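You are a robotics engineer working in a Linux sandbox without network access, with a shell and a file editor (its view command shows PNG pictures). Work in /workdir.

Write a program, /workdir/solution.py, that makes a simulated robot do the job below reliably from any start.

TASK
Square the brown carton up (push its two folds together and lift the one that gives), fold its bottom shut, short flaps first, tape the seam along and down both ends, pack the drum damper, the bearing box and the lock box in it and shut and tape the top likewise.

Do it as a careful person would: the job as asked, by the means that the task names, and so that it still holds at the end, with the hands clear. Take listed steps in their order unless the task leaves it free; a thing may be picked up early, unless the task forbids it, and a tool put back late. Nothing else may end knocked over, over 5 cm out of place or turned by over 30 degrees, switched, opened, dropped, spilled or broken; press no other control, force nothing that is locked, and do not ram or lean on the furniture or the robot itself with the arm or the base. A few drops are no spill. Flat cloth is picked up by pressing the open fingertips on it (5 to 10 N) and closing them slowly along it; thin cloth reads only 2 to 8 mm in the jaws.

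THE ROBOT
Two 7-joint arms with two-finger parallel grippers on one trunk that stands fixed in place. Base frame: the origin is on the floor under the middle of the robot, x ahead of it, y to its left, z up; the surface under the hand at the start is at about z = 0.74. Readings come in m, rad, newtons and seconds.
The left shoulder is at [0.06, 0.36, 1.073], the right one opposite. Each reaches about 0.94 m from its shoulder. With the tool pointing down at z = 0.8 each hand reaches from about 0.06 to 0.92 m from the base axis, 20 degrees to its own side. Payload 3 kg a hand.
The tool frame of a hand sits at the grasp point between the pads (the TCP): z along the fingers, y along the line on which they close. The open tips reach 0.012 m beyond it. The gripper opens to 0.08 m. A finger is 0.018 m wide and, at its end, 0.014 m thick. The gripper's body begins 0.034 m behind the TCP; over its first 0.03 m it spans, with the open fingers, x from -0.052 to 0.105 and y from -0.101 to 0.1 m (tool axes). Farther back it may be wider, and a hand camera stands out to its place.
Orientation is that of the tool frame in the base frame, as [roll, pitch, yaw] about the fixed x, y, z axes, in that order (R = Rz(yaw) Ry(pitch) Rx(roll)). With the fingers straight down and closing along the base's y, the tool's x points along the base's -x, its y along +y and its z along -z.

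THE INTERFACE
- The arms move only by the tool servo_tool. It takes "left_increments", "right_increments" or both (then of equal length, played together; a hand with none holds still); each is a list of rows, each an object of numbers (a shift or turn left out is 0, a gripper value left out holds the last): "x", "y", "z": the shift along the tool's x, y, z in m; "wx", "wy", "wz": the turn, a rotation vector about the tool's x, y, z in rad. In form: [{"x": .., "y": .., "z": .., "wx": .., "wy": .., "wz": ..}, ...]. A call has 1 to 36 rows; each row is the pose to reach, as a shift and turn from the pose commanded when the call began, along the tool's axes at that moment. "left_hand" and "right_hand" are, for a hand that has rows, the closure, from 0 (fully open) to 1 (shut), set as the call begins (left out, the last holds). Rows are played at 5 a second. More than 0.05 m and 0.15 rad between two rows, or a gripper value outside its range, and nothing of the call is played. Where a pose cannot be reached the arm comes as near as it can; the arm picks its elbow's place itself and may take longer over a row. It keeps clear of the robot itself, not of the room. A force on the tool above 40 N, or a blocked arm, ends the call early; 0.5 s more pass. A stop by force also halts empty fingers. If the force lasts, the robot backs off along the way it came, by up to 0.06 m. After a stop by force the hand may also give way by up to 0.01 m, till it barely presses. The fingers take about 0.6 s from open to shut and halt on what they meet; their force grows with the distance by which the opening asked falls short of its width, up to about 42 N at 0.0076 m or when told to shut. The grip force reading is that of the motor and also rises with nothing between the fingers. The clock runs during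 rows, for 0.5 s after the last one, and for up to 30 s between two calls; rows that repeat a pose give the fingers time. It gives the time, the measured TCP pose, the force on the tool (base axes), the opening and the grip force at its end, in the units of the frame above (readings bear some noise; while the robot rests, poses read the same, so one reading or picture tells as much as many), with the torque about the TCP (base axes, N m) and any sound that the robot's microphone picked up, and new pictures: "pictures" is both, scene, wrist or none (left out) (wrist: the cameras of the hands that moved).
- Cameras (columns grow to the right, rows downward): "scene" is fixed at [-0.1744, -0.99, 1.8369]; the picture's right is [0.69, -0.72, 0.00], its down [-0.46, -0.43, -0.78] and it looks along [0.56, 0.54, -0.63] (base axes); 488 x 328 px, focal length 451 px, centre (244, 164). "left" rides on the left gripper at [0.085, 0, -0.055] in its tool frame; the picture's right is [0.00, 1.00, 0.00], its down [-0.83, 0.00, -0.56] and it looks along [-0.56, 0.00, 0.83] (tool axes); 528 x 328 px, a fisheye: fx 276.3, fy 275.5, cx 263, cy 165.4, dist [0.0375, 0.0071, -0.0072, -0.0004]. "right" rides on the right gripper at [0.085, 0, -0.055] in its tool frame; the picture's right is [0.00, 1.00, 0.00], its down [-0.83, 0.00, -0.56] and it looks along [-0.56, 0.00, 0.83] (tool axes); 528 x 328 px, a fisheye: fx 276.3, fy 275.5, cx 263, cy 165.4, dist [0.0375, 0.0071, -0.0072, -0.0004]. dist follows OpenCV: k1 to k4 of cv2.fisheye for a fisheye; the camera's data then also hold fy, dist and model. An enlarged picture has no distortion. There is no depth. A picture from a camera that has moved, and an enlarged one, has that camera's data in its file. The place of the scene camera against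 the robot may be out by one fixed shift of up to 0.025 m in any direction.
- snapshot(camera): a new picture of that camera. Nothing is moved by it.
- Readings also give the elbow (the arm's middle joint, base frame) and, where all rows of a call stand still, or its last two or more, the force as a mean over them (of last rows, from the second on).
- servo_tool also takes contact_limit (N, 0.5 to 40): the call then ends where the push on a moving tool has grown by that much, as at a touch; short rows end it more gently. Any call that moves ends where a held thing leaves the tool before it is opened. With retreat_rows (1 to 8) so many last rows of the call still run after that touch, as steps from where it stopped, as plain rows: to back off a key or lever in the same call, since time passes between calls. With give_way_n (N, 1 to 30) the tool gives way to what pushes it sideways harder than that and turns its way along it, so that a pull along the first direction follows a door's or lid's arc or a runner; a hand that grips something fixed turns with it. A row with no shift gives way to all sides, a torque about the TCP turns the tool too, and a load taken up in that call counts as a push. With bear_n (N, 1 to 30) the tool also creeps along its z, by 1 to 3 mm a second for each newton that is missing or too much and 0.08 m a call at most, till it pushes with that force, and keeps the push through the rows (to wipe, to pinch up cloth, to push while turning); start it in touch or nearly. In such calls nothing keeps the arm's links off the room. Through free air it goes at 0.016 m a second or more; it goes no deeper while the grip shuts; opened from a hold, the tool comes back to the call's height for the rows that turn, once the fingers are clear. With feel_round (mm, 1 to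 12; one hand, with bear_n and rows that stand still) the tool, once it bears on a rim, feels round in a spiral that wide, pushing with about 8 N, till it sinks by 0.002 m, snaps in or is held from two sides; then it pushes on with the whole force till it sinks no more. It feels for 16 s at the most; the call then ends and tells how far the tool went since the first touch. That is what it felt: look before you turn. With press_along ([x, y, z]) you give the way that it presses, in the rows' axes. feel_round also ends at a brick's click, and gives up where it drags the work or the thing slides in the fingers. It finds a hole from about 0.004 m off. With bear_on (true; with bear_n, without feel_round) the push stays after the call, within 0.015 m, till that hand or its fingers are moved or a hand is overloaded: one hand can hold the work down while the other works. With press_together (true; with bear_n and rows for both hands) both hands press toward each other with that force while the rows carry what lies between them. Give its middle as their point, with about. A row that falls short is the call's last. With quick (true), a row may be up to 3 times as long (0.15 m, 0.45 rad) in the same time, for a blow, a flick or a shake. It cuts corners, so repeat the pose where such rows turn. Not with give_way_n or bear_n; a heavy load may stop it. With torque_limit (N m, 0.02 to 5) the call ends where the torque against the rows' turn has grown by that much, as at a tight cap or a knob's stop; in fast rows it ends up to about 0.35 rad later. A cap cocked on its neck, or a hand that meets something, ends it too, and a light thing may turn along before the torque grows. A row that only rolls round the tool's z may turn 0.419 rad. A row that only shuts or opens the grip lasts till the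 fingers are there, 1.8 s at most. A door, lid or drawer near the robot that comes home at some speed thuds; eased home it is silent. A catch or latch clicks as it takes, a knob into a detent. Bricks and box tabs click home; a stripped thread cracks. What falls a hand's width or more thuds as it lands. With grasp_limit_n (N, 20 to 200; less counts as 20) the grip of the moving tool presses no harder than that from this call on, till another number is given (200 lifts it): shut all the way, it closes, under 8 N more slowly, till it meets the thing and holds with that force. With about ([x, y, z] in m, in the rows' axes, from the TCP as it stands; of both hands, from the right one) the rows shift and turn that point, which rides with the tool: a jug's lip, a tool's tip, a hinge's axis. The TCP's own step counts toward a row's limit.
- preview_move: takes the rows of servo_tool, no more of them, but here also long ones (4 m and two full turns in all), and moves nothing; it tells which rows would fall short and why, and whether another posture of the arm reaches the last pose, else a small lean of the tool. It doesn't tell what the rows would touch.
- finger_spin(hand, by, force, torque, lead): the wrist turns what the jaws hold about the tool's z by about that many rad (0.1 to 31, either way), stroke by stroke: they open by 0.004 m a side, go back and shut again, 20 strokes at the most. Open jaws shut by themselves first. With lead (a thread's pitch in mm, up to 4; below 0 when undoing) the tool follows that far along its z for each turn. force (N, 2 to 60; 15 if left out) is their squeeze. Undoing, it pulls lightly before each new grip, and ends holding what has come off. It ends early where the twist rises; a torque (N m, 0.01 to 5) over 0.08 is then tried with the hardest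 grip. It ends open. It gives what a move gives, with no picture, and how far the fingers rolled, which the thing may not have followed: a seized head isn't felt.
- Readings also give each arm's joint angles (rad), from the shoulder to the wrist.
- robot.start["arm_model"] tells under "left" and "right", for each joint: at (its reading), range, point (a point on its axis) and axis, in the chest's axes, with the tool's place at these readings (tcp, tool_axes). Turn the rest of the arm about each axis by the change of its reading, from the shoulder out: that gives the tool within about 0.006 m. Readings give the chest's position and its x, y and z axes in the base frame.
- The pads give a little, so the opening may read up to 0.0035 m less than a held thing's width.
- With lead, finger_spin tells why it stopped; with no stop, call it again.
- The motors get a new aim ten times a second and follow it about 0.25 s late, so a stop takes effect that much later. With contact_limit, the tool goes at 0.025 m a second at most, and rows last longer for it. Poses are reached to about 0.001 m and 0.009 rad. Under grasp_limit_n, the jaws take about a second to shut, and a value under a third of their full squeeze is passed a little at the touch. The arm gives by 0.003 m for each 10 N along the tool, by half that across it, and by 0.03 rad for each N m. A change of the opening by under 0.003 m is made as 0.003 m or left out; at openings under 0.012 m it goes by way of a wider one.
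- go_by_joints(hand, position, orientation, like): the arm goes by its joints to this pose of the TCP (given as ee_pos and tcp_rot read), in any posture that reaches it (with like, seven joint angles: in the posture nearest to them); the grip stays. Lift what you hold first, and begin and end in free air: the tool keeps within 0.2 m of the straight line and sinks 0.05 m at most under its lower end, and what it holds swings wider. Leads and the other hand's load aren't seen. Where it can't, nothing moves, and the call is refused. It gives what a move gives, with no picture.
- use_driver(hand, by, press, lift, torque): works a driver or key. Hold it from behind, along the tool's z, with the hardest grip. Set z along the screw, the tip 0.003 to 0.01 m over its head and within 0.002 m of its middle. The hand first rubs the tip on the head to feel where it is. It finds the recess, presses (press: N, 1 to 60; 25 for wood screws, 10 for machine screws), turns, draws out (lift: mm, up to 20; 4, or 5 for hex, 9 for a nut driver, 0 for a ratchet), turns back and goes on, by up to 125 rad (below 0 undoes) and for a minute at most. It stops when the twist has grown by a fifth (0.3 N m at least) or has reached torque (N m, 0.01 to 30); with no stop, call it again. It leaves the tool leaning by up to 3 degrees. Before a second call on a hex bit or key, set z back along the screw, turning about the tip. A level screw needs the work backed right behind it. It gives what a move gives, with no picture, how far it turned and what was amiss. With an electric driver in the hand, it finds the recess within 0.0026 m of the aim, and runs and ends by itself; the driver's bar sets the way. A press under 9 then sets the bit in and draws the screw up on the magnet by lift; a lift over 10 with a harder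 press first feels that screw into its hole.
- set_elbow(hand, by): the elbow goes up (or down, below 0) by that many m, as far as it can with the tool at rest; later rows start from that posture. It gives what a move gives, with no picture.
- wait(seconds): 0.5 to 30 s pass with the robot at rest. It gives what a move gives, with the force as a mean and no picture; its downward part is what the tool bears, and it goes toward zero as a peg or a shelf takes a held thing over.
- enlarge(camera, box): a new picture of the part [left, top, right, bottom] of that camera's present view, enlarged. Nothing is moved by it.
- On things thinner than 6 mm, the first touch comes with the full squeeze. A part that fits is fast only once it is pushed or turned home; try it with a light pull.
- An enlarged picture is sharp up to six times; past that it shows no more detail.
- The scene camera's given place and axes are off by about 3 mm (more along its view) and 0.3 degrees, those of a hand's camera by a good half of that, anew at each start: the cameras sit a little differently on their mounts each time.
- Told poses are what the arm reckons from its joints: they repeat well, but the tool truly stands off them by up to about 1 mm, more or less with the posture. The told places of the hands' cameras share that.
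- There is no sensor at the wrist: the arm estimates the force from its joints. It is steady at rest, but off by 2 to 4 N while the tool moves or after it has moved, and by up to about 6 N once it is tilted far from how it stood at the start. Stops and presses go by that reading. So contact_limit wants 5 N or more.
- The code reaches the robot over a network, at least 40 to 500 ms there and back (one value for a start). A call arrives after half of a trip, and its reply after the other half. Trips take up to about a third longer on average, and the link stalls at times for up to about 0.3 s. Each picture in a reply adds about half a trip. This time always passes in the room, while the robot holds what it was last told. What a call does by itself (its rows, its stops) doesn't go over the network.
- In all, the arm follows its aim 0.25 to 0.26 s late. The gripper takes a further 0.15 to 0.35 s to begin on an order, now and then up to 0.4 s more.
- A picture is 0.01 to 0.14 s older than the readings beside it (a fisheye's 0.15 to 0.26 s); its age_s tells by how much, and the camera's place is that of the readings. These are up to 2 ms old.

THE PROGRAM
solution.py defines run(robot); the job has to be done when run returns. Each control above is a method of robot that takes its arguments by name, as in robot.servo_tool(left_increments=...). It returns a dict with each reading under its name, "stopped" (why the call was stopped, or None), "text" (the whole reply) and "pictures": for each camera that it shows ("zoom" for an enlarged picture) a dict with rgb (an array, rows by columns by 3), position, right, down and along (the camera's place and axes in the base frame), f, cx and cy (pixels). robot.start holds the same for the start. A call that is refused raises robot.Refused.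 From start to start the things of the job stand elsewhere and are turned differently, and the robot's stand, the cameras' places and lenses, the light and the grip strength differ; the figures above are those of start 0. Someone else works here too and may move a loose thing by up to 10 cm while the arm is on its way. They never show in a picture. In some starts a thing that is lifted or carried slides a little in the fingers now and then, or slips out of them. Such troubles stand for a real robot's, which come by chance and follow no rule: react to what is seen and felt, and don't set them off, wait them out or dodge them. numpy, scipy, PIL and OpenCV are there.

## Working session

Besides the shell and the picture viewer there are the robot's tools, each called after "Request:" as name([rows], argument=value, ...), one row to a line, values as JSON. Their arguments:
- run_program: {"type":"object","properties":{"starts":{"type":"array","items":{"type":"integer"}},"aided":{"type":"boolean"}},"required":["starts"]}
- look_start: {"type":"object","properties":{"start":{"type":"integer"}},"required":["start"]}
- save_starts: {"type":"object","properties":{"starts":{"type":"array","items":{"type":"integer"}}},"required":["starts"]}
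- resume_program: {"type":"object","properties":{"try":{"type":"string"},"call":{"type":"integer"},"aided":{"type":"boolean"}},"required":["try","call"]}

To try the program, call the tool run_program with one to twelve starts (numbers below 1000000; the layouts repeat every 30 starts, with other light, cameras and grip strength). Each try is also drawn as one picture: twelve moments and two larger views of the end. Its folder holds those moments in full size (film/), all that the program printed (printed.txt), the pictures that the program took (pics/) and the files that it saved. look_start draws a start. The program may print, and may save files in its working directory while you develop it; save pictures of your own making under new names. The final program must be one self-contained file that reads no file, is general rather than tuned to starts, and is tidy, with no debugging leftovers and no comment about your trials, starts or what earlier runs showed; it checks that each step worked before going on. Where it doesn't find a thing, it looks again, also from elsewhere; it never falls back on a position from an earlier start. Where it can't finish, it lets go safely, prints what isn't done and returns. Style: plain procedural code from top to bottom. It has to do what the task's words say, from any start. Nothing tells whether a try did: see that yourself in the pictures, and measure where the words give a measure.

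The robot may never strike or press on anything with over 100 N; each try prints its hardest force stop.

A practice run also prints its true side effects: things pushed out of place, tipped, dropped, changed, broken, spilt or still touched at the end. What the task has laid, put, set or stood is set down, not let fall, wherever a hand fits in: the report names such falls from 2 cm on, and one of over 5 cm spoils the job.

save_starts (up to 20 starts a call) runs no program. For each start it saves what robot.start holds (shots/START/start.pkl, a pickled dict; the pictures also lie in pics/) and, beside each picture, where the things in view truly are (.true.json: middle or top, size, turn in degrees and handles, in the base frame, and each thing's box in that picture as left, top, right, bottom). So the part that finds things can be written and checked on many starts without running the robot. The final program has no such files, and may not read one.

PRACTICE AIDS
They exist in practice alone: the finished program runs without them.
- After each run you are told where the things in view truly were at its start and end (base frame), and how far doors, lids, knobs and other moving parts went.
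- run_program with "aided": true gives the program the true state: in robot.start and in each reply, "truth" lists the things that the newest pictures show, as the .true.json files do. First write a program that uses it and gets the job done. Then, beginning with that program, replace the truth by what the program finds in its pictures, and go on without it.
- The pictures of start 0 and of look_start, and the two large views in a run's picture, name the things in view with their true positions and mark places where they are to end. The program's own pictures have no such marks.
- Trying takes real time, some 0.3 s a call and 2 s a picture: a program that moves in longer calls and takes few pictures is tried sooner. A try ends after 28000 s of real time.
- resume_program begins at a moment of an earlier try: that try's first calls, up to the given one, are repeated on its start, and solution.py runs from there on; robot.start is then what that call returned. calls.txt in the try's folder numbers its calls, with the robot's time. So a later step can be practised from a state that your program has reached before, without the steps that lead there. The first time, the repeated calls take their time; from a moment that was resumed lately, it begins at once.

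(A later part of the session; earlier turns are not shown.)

```bash
cd /workdir && cat p2_see.py
```

```text
# ---------------------------------------------------------------- seeing

# A hand's camera in the tool frame: its place and the way it looks.
CAMERA_PLACE, CAMERA_VIEW = np.array([0.085, 0, -0.055]), np.array([-0.56, 0, 0.83])
KEY_COLOUR = {DAMPER: "red", BEARING: "blue", LOCK: "yellow"}


def plane(xs, ys, z):
    return np.stack(np.broadcast_arrays(np.reshape(xs, (-1, 1)), np.reshape(ys, (1, -1)), z), axis=-1)


def sample(picture, points):
    """A fisheye picture's tones at a grid of points; NaN where they are out of view or behind the open fingers."""
    x, y, z = np.moveaxis((points - picture["position"]) @ np.array([picture["right"], picture["down"], picture["along"]]).T, -1, 0)
    angle = np.arctan2(np.hypot(x, y), z)
    scale = angle * np.polyval([*picture["dist"][::-1], 1], angle ** 2) / (np.hypot(x, y) + 1e-9)
    right, down = np.float32(x * scale), np.float32(y * scale)
    tones = cv2.remap(picture["tones"], np.float32(picture["cx"] - 0.5 + picture["f"] * right), np.float32(picture["cy"] - 0.5 + picture["fy"] * down),
                      cv2.INTER_LINEAR, borderValue=(np.nan,) * 3)
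    tones[(down > 0.21) & (abs(right) > 0.32) & (abs(right) < 0.36 + 0.85 * down) | (down > 0.55) | (angle > 1.2)] = np.nan
    return tones


def rays(picture, pixels):
    """The directions, in the base frame, in which a fisheye picture sees the pixels (column, row)."""
    lens = np.array([[picture["f"], 0, picture["cx"] - 0.5], [0, picture["fy"], picture["cy"] - 0.5], [0, 0, 1]])
    flat = cv2.fisheye.undistortPoints(np.asarray(pixels, float).reshape(-1, 1, 2), lens, np.array(picture["dist"], float))[:, 0]
    return flat @ np.array([picture["right"], picture["down"]]) + picture["along"]


def with_tones(picture):
    """Add the logarithms of red / green, green / blue and brightness, each against that of the grey table."""
    red, green, blue = np.moveaxis(np.log(cv2.GaussianBlur(np.float32(picture["rgb"]), (0, 0), 0.6) + 3), -1, 0)
    picture["tones"] = np.dstack([red - green, green - blue, green])
    table = sample(picture, plane(np.arange(0.58, 0.87, 0.01), np.arange(-0.7, 0.4, 0.01), TABLE)).reshape(-1, 3)
    table = table[np.abs(table[:, :2]).max(axis=1) < 0.17]
    picture["tones"] -= np.median(table if len(table) else np.zeros((1, 3)), axis=0).astype(np.float32)
    return picture


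def look(hands=HANDS):
    """Pictures from the resting hands. Each camera's place is tied to its tool's pose, since the moves go by that."""
    S.reply = S.robot.wait(seconds=0.5)
    pictures = [dict(S.robot.snapshot(camera=hand)["pictures"][hand]) for hand in hands]
    for hand, picture in zip(hands, pictures):
        picture["position"] = picture["position"] + np.clip(at(measured(hand), CAMERA_PLACE) - picture["position"], -0.003, 0.003)
    return [with_tones(picture) for picture in pictures]


def evidence(tones, colour):
    """From 1 where the tones surely are of that colour to -1 where they are not; 0 where nothing is seen."""
    warm, yellow, bright = np.moveaxis(tones, -1, 0)
    margins = {"card": [yellow - 0.17, warm - 0.06, 0.6 - warm, 1.0 - yellow],
               "tape": [yellow - 0.52, warm - 0.28, 0.62 - warm],
               "red": [warm - 0.42, warm - yellow - 0.15],
               "gun": [warm - 0.25, warm + yellow - 0.5],
               "blue": [-yellow - 0.2, -warm - 0.13],
               "yellow": [yellow - 0.55, yellow - 2.8 * warm - 0.05],
               "white": [0.2 - np.hypot(warm, yellow), (bright - 0.35) / 2],
               "table": [0.09 - np.hypot(warm, yellow), (0.5 - abs(bright)) / 2],
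               "part": [np.maximum(np.maximum(abs(yellow) - 0.2, warm - 0.3), (bright - 0.5) / 2)]}[colour]
    return np.float32(np.nan_to_num(np.clip(np.min(margins, axis=0) / 0.08, -1, 1)))


def spots(pictures, colour, height, least):
    """Where the patches of a colour with at least so many pixels lie if they are at that height, the largest first."""
    found = []
    for picture in pictures:
        _, _, stats, middles = cv2.connectedComponentsWithStats(np.uint8(evidence(picture["tones"], colour) > 0))
        for area, middle in zip(stats[1:, cv2.CC_STAT_AREA], middles[1:]):
            ray = rays(picture, middle)[0] if area >= least else Z
            if ray[2] < 0:
                found.append((area, picture["position"] + ray * (height - picture["position"][2]) / ray[2]))
    return [place for _, place in sorted(found, key=lambda entry: -entry[0])]


def fit(pictures, middle, radius, model, starts, steps):
    """Move a model near middle till its outline covers its colours best in the pictures.

    The model turns values into convex pieces for each colour. Returns the values, their score and
    a quality up to 1 that tells how well the first colour fills its outline and ends at it.
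    """
    views = []
    for picture in pictures:
        along, distance = unit(middle - picture["position"]), np.linalg.norm(middle - picture["position"])
        right = unit(np.cross(picture["down"], along))
        axes = np.array([right, np.cross(along, right), along])
        reach = np.tan(np.arcsin(min(radius / distance, 0.72)))
        half = int(min(550 * reach, 210))
        tones = sample(picture, picture["position"] + plane(*[np.linspace(-reach, reach, 2 * half + 1)] * 2, 1.0)[..., [1, 0, 2]] @ axes)
        views.append(SimpleNamespace(place=picture["position"], axes=axes, focal=half / reach, half=half, seen=~np.isnan(tones[..., 0]),
                                     area=(reach / half) ** 2, maps={colour: evidence(tones, colour) for colour in model(starts[0])}))

    def outline(view, pieces):
        mask = np.zeros(view.seen.shape, np.uint8)
        for piece in pieces:
            local = (piece - view.place) @ view.axes.T
            cv2.fillConvexPoly(mask, cv2.convexHull(np.int32(16 * (view.focal * local[:, :2] / local[:, 2:] + view.half) + 0.5)), 1, shift=4)
        return mask

    def score(values):
        masks = [(view, colour, outline(view, pieces)) for colour, pieces in model(values).items() for view in views]
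        return sum(cv2.mean(view.maps[colour], mask)[0] * cv2.countNonZero(mask) * view.area for view, colour, mask in masks)

    best = max(np.array(starts, float), key=score)
    top = score(best)
    for scale in (1, 0.5, 0.25, 0.12, 0.06, 0.03):
        for _ in range(12):
            before = top
            for step in np.diag(steps)[np.array(steps) > 0] * scale:
                for trial in (best + step, best - step):
                    gain = score(trial) - top
                    if gain > 0.0002 * abs(top):
                        best, top = trial, top + gain
                        break
            if top == before:
                break
    (colour, pieces), inside, around, whole = next(iter(model(best).items())), [], [], 0
    for view in views:
        mask = outline(view, pieces)
        inside += list(view.maps[colour][view.seen & (mask > 0)] > 0)
        around += list(view.maps[colour][view.seen & (cv2.dilate(mask, np.ones((25, 25))) > cv2.dilate(mask, np.ones((11, 11))))] < 0)
        whole = max(whole, np.sum(view.seen & (mask > 0)) / max(mask.sum(), 1))
    return best, top, min(np.mean(inside), np.mean(around)) if whole > 0.5 and around else 0.0


def find(pictures, places, radius, model, period, enough):
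    """Fit a model that lies on the table at one of the places, turned any way. Returns the best pose and its score."""
    def placed(values):
        return {colour: [at(on_table(*values), piece) for piece in pieces] for colour, pieces in model.items()}

    fits, tried = [(None, 0)], []
    for x, y, z in places:
        if 0.42 < x < 1.02 and -0.85 < y < 0.55 and len(tried) < 4 and all(np.hypot(x - a, y - b) > radius / 4 for a, b in tried):
            tried.append((x, y))
            starts = [(x + back * cos(yaw), y + back * sin(yaw), yaw) for yaw in range(0, period, 15) for back in (0, radius / 3)]
            values, score, quality = fit(pictures, np.array([x, y, z]), radius, placed, starts, (radius / 10, radius / 10, 10))
            if quality > enough:
                fits.append((on_table(*values), score * min(quality, 0.8)))
    return max(fits, key=lambda entry: entry[1])


def cylinder(start, end, radius):
    axis = unit(np.subtract(end, start))
    side = unit(np.cross(axis, Y))
    ring = np.array([radius * (side * cos(a) + np.cross(axis, side) * sin(a)) for a in range(0, 360, 20)])
    return np.vstack([ring + start, ring + end])


def see_table(pictures):
    """Measure where the table's front and left edges are."""
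    xs, ys = np.arange(0.4, 0.86, 0.005), np.arange(-0.7, 0.7, 0.005)
    bare = np.uint8(np.any([evidence(sample(picture, plane(xs, ys, TABLE)), "table") > 0 for picture in pictures], axis=0))
    _, labels, stats, _ = cv2.connectedComponentsWithStats(cv2.morphologyEx(bare, cv2.MORPH_OPEN, np.ones((5, 5))))
    must(len(stats) > 1, "the table is not to be seen")
    bare = labels == 1 + np.argmax(stats[1:, cv2.CC_STAT_AREA])
    S.edge = np.percentile(xs[np.argmax(bare[:, bare.any(axis=0)], axis=0)], 35)
    S.left_edge = np.median(ys[-1 - np.argmax(bare[bare.any(axis=1), ::-1], axis=1)])


def is_table(points):
    return points[:, 0].min() > S.edge and points[:, 1].max() < S.left_edge


def see_flat(pictures):
    """The pose of the flat carton's middle, with y toward its left fold."""
    half = np.array([WALL / 2 + FLAP, (LENGTH + WIDTH + BOARD) / 2])
    T = find(pictures, spots(pictures, "card", TABLE, 3000), 0.3, {"card": [corners((*-half, 0), (*half, 2.4 * BOARD))]}, 180, 0.8)[0]
    return T if T is None else on_table(*T[:2, 3], wrap(bearing_of(T[:3, 0]), 180))


def see_gun(pictures):
    """The pose of the tape gun, if it lies with the red hub of its roll up."""
    handle, hub = corners((-0.15, -0.0275, 0.016), (-0.024, -0.0075, 0.043)), cylinder((0.038, 0.008, 0.053), (0.038, 0.008, 0.057), 0.036)
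    model = {"gun": [handle, cylinder((0.038, 0.008, 0.005), (0.038, 0.008, 0.053), 0.054)], "red": [handle, hub]}
    return find(pictures, spots(pictures, "red", TABLE + 0.04, 150), 0.26, model, 360, 0.7)[0]


def without_others(picture, name):
    """The picture with the carton and the other boxes blanked out, since they may touch or hide the part."""
    tones = picture["tones"]
    others = cv2.morphologyEx(np.uint8(evidence(tones, "card") > 0), cv2.MORPH_OPEN, np.ones((11, 11)))
    for colour in {"blue", "yellow"} - {KEY_COLOUR[name]}:
        for patch in cv2.findContours(np.uint8(evidence(tones, colour) > 0), cv2.RETR_EXTERNAL, cv2.CHAIN_APPROX_SIMPLE)[0]:
            if len(patch) > 12:
                cv2.fillConvexPoly(others, cv2.convexHull(patch), 1)
    return dict(picture, tones=np.where(cv2.dilate(others, np.ones((3, 3)))[..., None], np.float32(np.nan), tones))


def see_part(pictures, name, near=None):
    """A part's pose and its size as it lies; the damper's x points toward its rod. A box that shows its label on top lies flat."""
    length, width, height = PARTS[name]
    pictures = [without_others(picture, name) for picture in pictures]
    places = spots(pictures, KEY_COLOUR[name], TABLE + height / 2, 15)
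    if name == DAMPER:
        body, ring = (cylinder((a, 0, 0.0135), (b, 0, 0.0135), 0.013) for a, b in ((-0.062, -0.002), (-0.002, 0.014)))
        eyes = [cylinder((x, 0, 0.008), (x, 0, 0.019), 0.011) for x in (-0.072, 0.072)]
        found = [(*find(pictures, places, 0.13, {"white": [body], "red": [ring], "part": eyes}, 360, 0.5), PARTS[name])]
    else:
        found, (likely, odds) = [], (PARTS[name], 1.04) if near is None else (near.size, 1.1)
        for size in [(length, width, height), (length, height, width)] + [(height, width, length)] * (length > width):
            box = corners((-size[0] / 2, -size[1] / 2, 0), (size[0] / 2, size[1] / 2, size[2]))
            T, score = find(pictures, places, 0.1, {"part": [box]}, 180, 0.5)
            top = plane(*(np.linspace(-0.3, 0.3, 7) * side for side in size[:2]), size[2])
            if size == PARTS[name] or T is not None and sum(evidence(sample(picture, at(T, top)), KEY_COLOUR[name]).mean() for picture in pictures) > 0.3:
                found.append((T, score * (odds if size == likely else 1), size))
    T, _, size = max(found, key=lambda entry: entry[1])
    if T is None:
        return None
    if name != DAMPER and near is not None:
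        yaw = bearing_of(near.pose[:3, 0])
        T = on_table(*T[:2, 3], yaw + wrap(bearing_of(T[:3, 0]) - yaw, 90 if size[0] == size[1] else 180))
    return SimpleNamespace(name=name, size=size, pose=T)


def panels(carton):
    """The corners of the carton's walls and flaps in its own frame: x along it, z toward the end being worked on."""
    result = []
    for out, along, half, span, low, upper in ((X, Y, LENGTH / 2, WIDTH / 2, BOARD, carton.short), (-X, Y, LENGTH / 2, WIDTH / 2, BOARD, carton.short),
                                               (Y, X, WIDTH / 2, LENGTH / 2, 0, carton.long[0]), (-Y, X, WIDTH / 2, LENGTH / 2, 0, carton.long[1])):
        height = WALL / 2 - low
        result.append(corners((half, -span, -height), (half + BOARD, span, height)) @ np.array([out, along, Z]))
        for up, angle in ((Z, upper), (-Z, carton.lower)):
            axes = np.array([out * cos(angle) + up * sin(angle), along, up * cos(angle) - out * sin(angle)])
            result.append(out * (half + BOARD / 2) + up * height + corners((-BOARD / 2, 0.002 - span, 0), (BOARD / 2, span - 0.002, FLAP)) @ axes)
    return [panel + carton.shear * panel[:, 1:2] * X for panel in result]


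def see_carton(pictures, guess):
    """The squared carton, lying on the same side as the guess: its pose, its shear and, if it stands, those upper flaps that have been bent."""
    def carton(values):
        x, y, turn, shear, short, *long = np.minimum(values, 90)
        return SimpleNamespace(pose=pose(guess.pose[:3, 3] + [x, y, 0], rot(Z, turn) @ guess.pose[:3, :3]), shear=shear, short=short, long=long, lower=guess.lower)

    def model(values):
        seen = carton(values)
        return {"card": list(at(seen.pose, panels(seen)))}

    bent = [32 * (angle != 0 and guess.pose[2, 2] > 0.9) for angle in (guess.short, *guess.long)]
    shifts = (0, -0.04, 0.04, -0.08, 0.08)
    starts = [(x, y, 0, guess.shear, guess.short, *guess.long) for x in shifts for y in shifts]
    values = fit(pictures, guess.pose[:3, 3], 0.28, model, starts, (0.02, 0.02, 8, 0, 0, 0, 0))[0]
    values, _, quality = fit(pictures, carton(values).pose[:3, 3], 0.21, model, [values], (0.008, 0.008, 4, 0.1, *bent))
    return carton(values) if quality > 0.75 else None


def see_inside(pictures, name):
    """Whether the part's colour shows through the carton's opening."""
    opening = S.carton.pose @ pose([0, 0, WALL / 2])
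    places = spots(pictures, KEY_COLOUR[name], opening[2, 3], 12)
    return any(np.all(np.abs(at(inv(opening), place)[:2]) < (LENGTH / 2, WIDTH / 2)) for place in places)


def see_tape(pictures):
    """Whether tape lies on both sides of the seam from end to end, and from there well down both end walls.

    The last two pictures are those of the near and the far end.
    """
    seam = plane(np.linspace(-0.1, 0.1, 41), (-0.012, 0.012), WALL / 2 + BOARD)
    legs = [plane(WALL / 2 - np.linspace(0.006, 0.046, 21), (-0.008, 0.008), end * (LENGTH / 2 + BOARD))[..., ::-1] for end in (-1, 1)]
    return all(np.any([evidence(sample(picture, at(S.carton.pose, points)), "tape") > 0 for picture in views], axis=0).mean() > 0.94
               for points, views in ((seam, pictures), (legs[0], pictures[-2:-1]), (legs[1], pictures[-1:])))


def see_slide(picture):
    """How far the held gun has slid toward its nose. At 0 its red handle still runs out of the top of the picture."""
    middle = round(picture["cx"])
    red, green, blue = np.median(picture["rgb"][:, middle - 10:middle + 10], axis=1).T
    is_handle = (red > 1.5 * np.maximum(green, blue) + 3) | (np.maximum(green, blue) < 14)
    first = int(np.argmax(np.convolve(np.r_[is_handle, np.ones(20)], np.ones(20), "valid") > 17))
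    if first < 5:
        return 0.0
    gun = measured("right") @ inv(GUN_HOLD)
    camera, ray = at(inv(gun), picture["position"]), rays(picture, [middle, first])[0] @ gun[:3, :3]
    return float(min(camera[0] + ray[0] * (0.012 - camera[2]) / ray[2] + 0.1535, 0.12))
```

```bash
cd /workdir && sed -n 1,480p p3_job.py
```

```text
# ---------------------------------------------------------------- looking round

def survey():
    """Look over the table from above, and again from other places while something is missing."""
    lift_to(1.0)
    found = {}
    for x, y in ((0.55, 0.0), (0.6, 0.12), (0.55, -0.14)):
        travel(pose([x, y + 0.2, 1.1], downward(180)), pose([x, y - 0.36, 1.1], downward(180)), opening={hand: 0.08 for hand in HANDS})
        pictures = look()
        see_table(pictures)
        seen = {"carton": see_flat(pictures), "tape gun": see_gun(pictures), **{name: see_part(pictures, name) for name in PARTS}}
        found.update({name: thing for name, thing in seen.items() if thing is not None})
        if len(found) == len(seen):
            break
    must(len(found) == len(seen), "not found: " + ", ".join(name for name in seen if name not in found))
    S.flat, S.gun, S.parts = found["carton"], found["tape gun"], {name: found[name] for name in PARTS}
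    S.spot = np.array([np.clip(S.edge + 0.115, 0.655, 0.67), np.clip(S.gun[1, 3] + 0.43, -0.08, -0.04)])


def viewing(hand, target, heading, tilt, distance):
    """A tool pose whose camera looks at target, leaning back further where the arm needs it."""
    for lean in (tilt, 30, 45):
        axes = downward(heading, lean)
        T = pose(target - axes @ (CAMERA_PLACE + distance * CAMERA_VIEW), axes)
        if in_reach(hand, T):
            return T
    return pose(target - unit(target - shoulder(hand) * [1, 1, 0] - Z * target[2]) * 0.2 + Z * 0.26, downward(180))


def standing_by(hand, out=0.19):
    return pose([S.spot[0] - 0.04, S.spot[1] + out * SIDE[hand], 1.1], downward(90 * SIDE[hand], -10))


def stand_by(hands=HANDS):
    """Take the hands to where they are clear of the carton and look at it from both sides.

    After a stop under load the arm's aim may differ from S.aim; here, in free air, that shows and is taken out.
    """
    travel(**{hand: standing_by(hand) for hand in hands}, opening={hand: 0.08 for hand in hands}, rest=1)
    straighten(hands)
    for hand in hands:
        if apart(S.aim[hand], measured(hand))[0] > 0.002:
            S.aim[hand] = pose(measured(hand)[:3, 3], S.aim[hand][:3, :3])


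def check_carton(trouble):
    """Measure the carton, which should be about where and as S.carton says."""
    stand_by()
    for shift in ([-0.08, 0, 0.04], None):
        seen = see_carton(look(), S.carton)
        if seen is not None:
            S.carton = seen
            return seen
        must(shift is not None, trouble)
        go(*(shifted(S.aim[hand], shift) for hand in HANDS))


def rim():
    """The frame in the middle of the carton's upper opening, level with the long flaps' hinges."""
    return S.carton.pose @ pose([0, 0, WALL / 2])


# ---------------------------------------------------------------- the parts

PACKING_LEAN = 12


def hand_points(T, width):
    """Points on the outside of the hand at T, with the jaws that far open."""
    body = [(x, y, z) for x in (-0.02, 0.02) for y in np.linspace(-0.1, 0.1, 11) for z in (-0.034, -0.07, -0.11)]
    wrist = [(0.045 * cos(a), 0.045 * sin(a), z) for a in range(0, 360, 45) for z in (-0.11, -0.16, -0.21)]
    fingers = [(x, side * (width / 2 + y), z) for x in (-0.009, 0.009) for side in (-1, 1) for y, z in ((0.014, 0.012), (0.026, -0.025))]
    block, camera = corners((-0.053, -0.016, -0.08), (-0.03, 0.016, -0.043)), corners((0.08, -0.015, -0.084), (0.105, 0.015, -0.055))
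    return at(T, np.vstack([body, wrist, fingers, block, camera]))


def clearance(points, things):
    """The least distance from the points to the boxes round the things."""
    least = 1.0
    for thing in things:
        beyond = np.abs(at(inv(thing.pose), points) - Z * thing.size[2] / 2) - np.array(thing.size) / 2
        least = min(least, (np.linalg.norm(np.maximum(beyond, 0), axis=1) + np.minimum(beyond.max(axis=1), 0)).min())
    return least


def spread_carton(place):
    """The box round the carton when it stands at that place with its long flaps spread."""
    return SimpleNamespace(pose=on_table(*place), size=(LENGTH + 0.02, WIDTH + 2 * FLAP, WALL + FLAP))


def obstacles(name, carton=None):
    """The other parts, and the carton as given or else as it is."""
    flat = SimpleNamespace(pose=S.flat, size=(WALL + 2 * FLAP, LENGTH + WIDTH, 2 * BOARD))
    carton = carton or (spread_carton(rim()[:2, 3]) if S.carton else flat)
    return [part for other, part in S.parts.items() if other != name] + [carton]


def on_end(part):
    return part.size[2] > 0.06


def grips(part, packing):
    """Tool poses for a part, in its own frame.

    The hand does not fit into the carton. So for packing a part is taken at one end with the hand
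    leaning back: over the carton the hand leans forward, and the part's other end hangs down to the floor.
    A part that stands on its end is taken aslant, to be laid down. The last grips are askew, for a far
    part that leaves the wrist no room: it turns into the jaws as they shut.
    """
    length, width, height = part.size
    if on_end(part):
        return [] if packing else [pose([0, 0, height - 0.015], downward(heading, -45)) for heading in (0, 90, 180, 270)]
    headings = (0, 90, 180, 270) if abs(length - width) < 0.002 else (0, 180)
    if packing:
        back, up = min(length / 2 - 0.006, 0.05), max(height - 0.007, 0.019)
        tilt = next((a for a in range(10, 42) if (length / 2 + back) * sin(a) + up * cos(a) > 0.063), 44) - PACKING_LEAN
        return [pose(axes=rot(Z, heading)) @ pose([-back, 0, up], downward(0, tilt)) for heading in (headings[:1] if part.name == DAMPER else headings)]
    middle, end = [-0.02 * (part.name == DAMPER), 0, max(height - 0.012, 0.02)], 0.03 if part.name == DAMPER else length / 2 - 0.008
    ways = [(0, 0, 0), (0, 0, 20), (0, 180, -20), (end / 2, 0, 25), (end / 2, 180, -25), (end, 0, 25), (end, 180, -25), (end, 0, 38)]
    ways += [(end, 180, -33), (end, 15, 38), (end, -15, 38)]
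    return [pose(middle, rot(Z, heading)) @ pose([-back, 0, 0], downward(camera, tilt)) for back, camera, tilt in ways for heading in headings]


def opening_for(part):
    return min(part.size[1] + 0.022, 0.08)


def best_grip(hand, part, packing, things):
    """The first of the grips within reach that has enough room round it, or the roomiest, and that room."""
    ways = grips(part, packing)
    ways = ([grip for grip in ways if in_reach(hand, part.pose @ grip)]
            or [grip for grip in ways if not packing and in_reach(hand, part.pose @ grip, 0.714)])
    rated = [(grip, min(clearance(hand_points(part.pose @ grip, opening_for(part)), things), 0.012)) for grip in ways]
    return max(rated, key=lambda pair: pair[1], default=(None, -0.03))


def footprint(part, margin=0.0):
    x, y = np.array(part.size[:2]) / 2 + margin
    return at(part.pose, [(a, b, 0.005) for a in np.linspace(-x, x, 7) for b in (-y, 0, y)])


def is_ready(part):
    """Whether the part lies left of where the carton is worked on, and so that it can be taken for packing."""
    things = obstacles(part.name, spread_carton(S.spot))
    return footprint(part)[:, 1].min() > S.spot[1] + 0.2 and best_grip("left", part, True, things)[1] > 0.005


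def free_place(hand, part, grip):
    """The best place for the part to wait at; if the hand reaches none, one from which the left hand can take it on."""
    things, rated = obstacles(part.name), []
    for x in np.arange(S.edge + 0.06, 0.86, 0.03):
        for y in np.arange(S.spot[1] + 0.12, 0.5, 0.03):
            for yaw in (0, 45, 90):
                there = SimpleNamespace(name=part.name, size=part.size, pose=on_table(x, y, yaw))
                if is_table(footprint(there, 0.025)) and in_reach(hand, there.pose @ grip):
                    room = min(clearance(footprint(there), things) / 4, clearance(hand_points(there.pose @ grip, opening_for(part)), things), 0.012)
                    if room > 0.003:
                        rated.append((is_ready(there), room - 0.01 * np.hypot(x - 0.72, y - 0.3) - 1e-5 * yaw, there.pose))
    must(rated, f"there is no free place for the {part.name}")
    return max(rated, key=lambda entry: entry[:2])[2]


def search_part(name):
    """Look for a part all over the table."""
    lift_to(1.0)
    stand_by(["right"])
    for x, y, heading in ((0.55, 0.2, 180), (0.62, 0.36, 180), (0.62, 0.1, 90), (0.5, 0.05, 180)):
        travel(pose([x, y, 1.1], downward(heading)), opening={"left": 0.08})
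        part = see_part(look(), name)
        if part is not None:
            S.parts[name] = part
            return
    raise NotDone(f"the {name} is not to be seen")


def pick_up(hand, name, packing):
    """Take a part, after a close look. Returns False if that has to be planned anew."""
    part = S.parts[name]
    grip = best_grip(hand, part, packing, obstacles(name))[0]
    must(grip is not None, f"the {name} is out of reach")
    view = viewing(hand, part.pose[:3, 3], heading_of(hand, part.pose @ grip), 20, 0.26)
    if S.carton:
        travel(**{hand: raised(view, max(0, 0.99 - view[2, 3]))})
    travel(**{hand: view}, opening={hand: 0.08})
    straighten([hand])
    seen = see_part(look([hand]), name, part)
    if seen is None:
        search_part(name)
        return False
    S.parts[name] = seen
    distance, angle = apart(seen.pose, part.pose)
    if distance > 0.02 or angle > 12 or seen.size != part.size:
        return False
    T = seen.pose @ grip
    down = (move(**{hand: way_to(hand, raised(T, 0.09)) + [raised(T, 0.04)]}, opening={hand: opening_for(part)})
            and move(**{hand: T}, step=0.01, rest=1, contact_limit=12))
    held = set_jaws(hand, 0) if down else 0
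    length, (width, height) = PARTS[name][0], sorted(PARTS[name][1:], key=lambda side: abs(side - held))
    if abs(width - held) < 0.006:
        grip = pose(grip[:3, 3], rot(Z, -wrap(bearing_of(grip[:3, 1]), 90)) @ grip[:3, :3])
        grip = pose([0.015 - length / 2, 0, height / 2], downward(0, 45)) if on_end(seen) else grip
        seen.size = (length, width, height)
        S.held = SimpleNamespace(hand=hand, part=seen, grip=grip)
        return True
    set_jaws(hand, opening_for(part))
    search_part(name)
    return False


def still_held():
    if S.held is not None and (jaws(S.held.hand) < S.held.part.size[1] - 0.008 or "left the tool" in S.reply["text"]):
        S.held = None
    return S.held is not None


def set_down(place, height):
    """Carry the held part to a place at that height above it and lower it till it stands on the table."""
    hand, part, T = S.held.hand, S.held.part, place @ S.held.grip
    start = raised(S.aim[hand], max(0.03, T[2, 3] + height - S.aim[hand][2, 3]))
    there = move(**{hand: [start] + way_to(hand, raised(T, height), start)}, rest=1) and move(**{hand: raised(T, 0.015)})
    if still_held():
        must(there, f"the {part.name} could not be carried to its place")
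        move(**{hand: raised(T, -0.001)}, step=0.003, rest=1, contact_limit=8)
    if still_held():
        set_jaws(hand, opening_for(part))
        part.pose, S.held = place, None
        lift_to(TABLE + max(height, 0.14), [hand])
    else:
        search_part(part.name)


def make_ready(name):
    """Move a part till it is ready. The right hand fetches what lies too far off for the left.

    The open carton is slid out of the way of a part that has fallen close to it.
    """
    for _ in range(7):
        part = S.parts[name]
        if is_ready(part):
            return
        if S.carton and on_spot(0.08, 45) and best_grip("left", part, False, [spread_carton(rim()[:2, 3])])[1] < 0.01:
            slide_open_carton(-0.16)
        hand = "right" if best_grip("left", part, False, obstacles(name))[0] is None else "left"
        other = HANDS[hand == "left"]
        travel(**{other: standing_by(other, 0.36)})
        if pick_up(hand, name, False):
            set_down(free_place(hand, S.held.part, S.held.grip), 0.055)
    raise NotDone(f"the {name} could not be moved aside")


def clear_work_spot():
    for name in sorted(PARTS, key=lambda name: S.parts[name].pose[1, 3]):
        make_ready(name)


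# ---------------------------------------------------------------- squaring the carton up

def find_flat_carton():
    lift_to(0.95)
    for shift in ([0, 0, 0], [-0.06, 0, 0.03], [0.03, -0.1, 0]):
        travel(*(shifted(standing_by(hand, 0.2), np.add(shift, [0, -0.1, 0])) for hand in HANDS), opening={hand: 0.08 for hand in HANDS})
        straighten()
        S.flat = see_flat(look())
        if S.flat is not None:
            return
    raise NotDone("the flat carton is not to be seen")


def pressing(hand, places, outward=0):
    """Poses with shut fingers on the places, the wrist leaning outward, and toward the shoulder as far as the reach needs."""
    toward = unit(np.cross(Z, shoulder(hand) - places[0]))
    for lean in range(0, 30, 5):
        axes = rot(toward, lean) @ downward(90 * SIDE[hand], -outward)
        low = 0.009 * abs(axes[2, 0]) + 0.014 * abs(axes[2, 1])
        poses = [pose(place + Z * low, axes) @ pose([0, 0, -0.012]) for place in places]
        if all(in_reach(hand, raised(T, 0.06)) for T in poses):
            break
    return poses


def slide_flat_carton():
    """Press both hands on the flat carton and slide it to the work spot."""
    goal = on_table(S.spot[0], S.spot[1] - WIDTH / 2)
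    for attempt in range(5):
        find_flat_carton()
        distance, angle = apart(S.flat, goal)
        if distance < 0.015 and angle < 4:
            return
        path = [blend(S.flat, goal, s) for s in np.linspace(0, 1, 9)]
        ways = {hand: pressing(hand, [at(T, [-0.035, 0.12 * SIDE[hand], 2 * BOARD]) for T in path]) for hand in HANDS}
        travel(**{hand: raised(ways[hand][0], 0.06) for hand in HANDS}, opening={hand: 0 for hand in HANDS})
        if move(**{hand: raised(ways[hand][0], 0.012) for hand in HANDS}, step=0.02):
            depth = 0.003 + 0.001 * attempt
            if move(**{hand: raised(ways[hand][0], -depth) for hand in HANDS}, step=0.004, rest=2):
                move(**{hand: [raised(T, -depth) for T in ways[hand]] for hand in HANDS}, step=0.012, rest=2)
        move(*(raised(S.aim[hand], 0.03) for hand in HANDS), step=0.015)
    raise NotDone("the flat carton could not be slid to the work spot")


def lift_fold(heights, squeeze):
    """Push the folds together and lift the right one, then bend the walls past square so that they spring back to it."""
    fold = S.flat @ pose([0, (LENGTH + WIDTH) / 2, 0])
    level = {hand: 0.0 for hand in HANDS}

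    def tip(hand, y, z, tilt):
        return fold @ fingertip([0, y, z + level[hand]], downward(90 * SIDE[hand], -tilt), -1)

    def beside(out, left, right):
        return tip("left", out, left, 9), tip("right", -LENGTH - WIDTH - out, right, 12)

    def on_arc(angles, push):
        """The left hand stops the near wall; the right one carries the far fold round its wall's hinge."""
        ways = [], []
        for angle in angles:
            inward = np.interp(angle, (10, 18, 28, 40, 80), (push, push - 0.004, 0.004, 0.002, 0.001))
            radius = WIDTH - np.interp(angle, (70, 85), (0, 0.003))
            back = max(0, 0.036 - 0.065 * cos(angle) / sin(angle))
            ways[0].append(tip("left", back - inward, heights[0], 9))
            ways[1].append(tip("right", inward - LENGTH - radius * cos(angle), 0.004 + radius * sin(angle), np.interp(angle, (30, 90), (12, 24))))
        return ways

    def pushing():
        return (reading("left", "contact_force") - reading("right", "contact_force")) @ fold[:3, 1] / 2

    travel(*beside(0.015, 0.08, 0.08), opening={hand: 0.04 for hand in HANDS})
    go(*beside(0.012, 0.007, 0.008), step=0.015, rest=1)
    move(*beside(0.012, 0.001, 0.002), step=0.001, rest=3)
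    for hand, low in zip(HANDS, (0.0028, 0.0037)):
        level[hand] = float(np.clip(at(measured(hand), [-0.008, 0, 0.012])[2] - TABLE - low, -0.002, 0.002))
    go(*beside(0.008, *heights), step=0.004, rest=1)
    opened = move(*beside(-0.008, *heights), step=0.004, rest=1) and move(*on_arc([10], squeeze), step=0.008, rest=2) and pushing() > 6
    opened = opened and move(*on_arc([18, 28], squeeze), step=0.008, rest=2) and pushing() < 20
    if not opened:
        move(*beside(-0.006, *heights), step=0.006)
        move(*beside(0.015, *heights), step=0.006)
        return False
    go(*on_arc(range(40, 101, 10), squeeze), step=0.008, turn=3.5, rest=1)
    go([shifted(S.aim["left"], [0, 0.03, 0.01]), shifted(S.aim["left"], [0, 0.07, 0.15])])
    move(right=on_arc([110, 120, 128, 134], squeeze)[1], step=0.008, rest=30)
    go(right=on_arc([125, 115, 105, 95, 85, 75], squeeze)[1], step=0.01)
    go(right=shifted(S.aim["right"], [0, -0.04, 0.05]), step=0.02)
    lying = fold @ pose([0, -LENGTH / 2, WIDTH / 2 + BOARD], np.column_stack([Y, -Z, -X]))
    S.carton = SimpleNamespace(pose=lying, shear=0.05, short=0, long=[0, 0], lower=0)
    return True


def square_up():
    for heights, squeeze in (((0.0046, 0.0098), 0.012), ((0.0042, 0.009), 0.015), ((0.0052, 0.0106), 0.015), ((0.0038, 0.0082), 0.017)):
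        slide_flat_carton()
        if lift_fold(heights, squeeze):
            must(abs(check_carton("the carton did not open").shear) < 0.3, "the carton does not stay square")
            return
    raise NotDone("the carton's folds do not give")


# ---------------------------------------------------------------- turning the carton

def lowest(C):
    return min(at(C, panel)[:, 2].min() for panel in panels(S.carton))


def carry_carton(hold, tip, trouble):
    """Clamp the carton between the hands at hold (in its frame) and set it on the work spot, its top tipped away by that angle."""
    C = S.carton.pose
    axis = np.argmax(np.abs(C[1, :3]))
    across = C[:3, axis] * np.sign(C[1, axis])
    half = (LENGTH, WIDTH)[axis] / 2 + BOARD
    start = pose(at(C, hold), rot(Z, bearing_of(across) - 90))
    carried = inv(start) @ C

    def clamp(frames, gap):
        return {hand: [T @ pose(axes=rot(Y, -0.422 * tip)) @ fingertip([0, SIDE[hand] * (half + gap), 0], downward(90 * SIDE[hand], -46), -1)
                       for T in frames] for hand in HANDS}

    path = []
    for s in np.linspace(0, 1, 13):
        T = blend(start, pose([*S.spot, 0]), s) @ pose(axes=rot(Y, tip * s))
        path.append(raised(T, TABLE + 0.012 - lowest(T @ carried)))
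    end = raised(path[-1], -0.012)
    above = clamp([raised(start, 0.09)], 0.06)
    travel(**{hand: above[hand][0] for hand in HANDS}, opening={hand: 0.045 for hand in HANDS})
    go(**clamp([start], 0.02))
    go(**clamp([start], -0.005), step=0.005, rest=2)
    go(**clamp(path, -0.005), step=0.02, rest=1)
    move(**clamp([raised(end, -0.002)], -0.005), step=0.004, rest=2)
    go(**clamp([end], 0.025), step=0.01)
    go(**clamp([raised(end, 0.1) @ pose(axes=rot(Y, -tip / 2))], 0.06))
    S.carton.pose = end @ carried
    check_carton(trouble)


def carry_by_flap(goal):
    """Pinch the upright long flap on the carton's -y side with the right hand and slide the carton's rim to goal."""
    start, pinch = rim(), pose([0, -(WIDTH + BOARD) / 2, 0.064], downward(180))
    travel(right=raised(start @ pinch, 0.05), opening={"right": 0.04})
    go(right=start @ pinch, step=0.02)
    must(0.001 < set_jaws("right", 0) < 0.008, "the fingers missed the long flap")
    move(right=[raised(blend(start, goal, s), 0.001) @ pinch for s in np.linspace(0, 1, 10)] + [goal @ pinch], step=0.015, turn=6, rest=1)
    reached = S.aim["right"] @ inv(pinch)
    S.carton.pose = pose([*reached[:2, 3], S.carton.pose[2, 3]], rot(Z, bearing_of(reached[:3, 0])))
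    set_jaws("right", 0.04)
    go(right=raised(S.aim["right"], 0.05))


def slide_open_carton(aside):
    """Pinch both upright short flaps and slide the open carton to the work spot, or that far to the left of it."""
    def pinch(frames):
        return {hand: [T @ pose([-SIDE[hand] * (LENGTH + BOARD) / 2, 0.045 * SIDE[hand], 0.058], downward(90 * SIDE[hand], -8)) for T in frames]
                for hand in HANDS}

    start, goal = rim(), pose([S.spot[0], S.spot[1] + aside, rim()[2, 3]])
    lift_to(1.0)
    travel(**{hand: way[0] for hand, way in pinch([raised(start, 0.07)]).items()}, opening={hand: 0.04 for hand in HANDS})
    go(**pinch([start]), step=0.02)
    move(opening={hand: 0 for hand in HANDS}, rest=4)
    must(all(0.001 < jaws(hand) < 0.008 for hand in HANDS), "the fingers missed the short flaps")
    go(**pinch([raised(blend(start, goal, s), 0.001) for s in np.linspace(0, 1, 6)] + [goal]), step=0.015, turn=4, rest=1)
    move(opening={hand: 0.04 for hand in HANDS}, rest=4)
    go(**pinch([raised(goal, 0.07)]))
    S.carton.pose = goal @ inv(start) @ S.carton.pose
    check_carton("the open carton was upset while it was slid")


def on_spot(distance, angle):
    """Whether the standing carton is that near to the work spot, with its length pointing away from the robot."""
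    return np.all(np.less(apart(rim(), pose([*S.spot, rim()[2, 3]])), (distance, angle)))


def bring_to_spot(trouble):
    for _ in range(3):
        if on_spot(0.015, 4):
            return
        carry_by_flap(pose([*S.spot, rim()[2, 3]]))
        check_carton(trouble)
    raise NotDone(trouble)


def turn_upright():
    """Two quarter turns take the carton from its open end onto its taped one."""
    carry_carton([0, 0, 0.005], 90, "the carton did not come to stand on its end")
    carry_carton([0, 0, -0.022], 90, "the carton did not come to stand on its bottom")
    S.carton = SimpleNamespace(pose=S.carton.pose @ pose(axes=rot(Y, 180)), shear=-S.carton.shear, short=0, long=[0, 0], lower=90)
    bring_to_spot("the upright carton could not be brought to the work spot")


# ---------------------------------------------------------------- the flaps

def on_flap(out, half, angle, radius):
    """The point on the outer face of the flap hinged at out * half, and that face's normal. 0 is upright, 90 shut."""
    along, normal = Z * cos(angle) - out * sin(angle), out * cos(angle) + Z * sin(angle)
    return out * half + along * radius + normal * BOARD, normal


def crease_short_flaps():
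    """Bend both short flaps far in, so that they rest more than half shut. The carton's length lies across.

    The hands push along one line, since the carton, open at both ends, would otherwise be sheared flat.
    """
    def tips(angles, out=0.0, up=0.0):
        ways = [], []
        for hand, way in zip(HANDS, ways):
            axes = rot(Y, 38 * SIDE[hand]) @ downward(90)
            for angle in angles:
                place, normal = on_flap(SIDE[hand] * X, LENGTH / 2, angle, np.interp(angle, (0, 60), (0.055, 0.04)))
                place = place + normal * (out + 0.012 * abs(normal @ axes[:, 1])) + [0, 0.03, up - BOARD]
                way.append(rim() @ pose(place, axes) @ pose([0, 0, -0.012]))
        return ways

    travel(*(way[0] for way in tips([0], 0.04, 0.05)), opening={hand: 0 for hand in HANDS})
    go(*tips([0], 0.012), step=0.02)
    go(*tips([0, 20, 40, 60, 80, 100, 115, 125]), step=0.008, rest=10)
    go(*tips([110, 90, 70, 55]), step=0.015)
    go(*tips([55], 0.07, 0.04))
    S.carton.short = 65


def press_short_flaps():
    """Hold both creased short flaps down with the right hand's open fingers."""
    hold = rim() @ pose([0, -0.042, 0.011], downward(-90))
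    travel(right=raised(hold, 0.1), opening={"right": 0.08})
```

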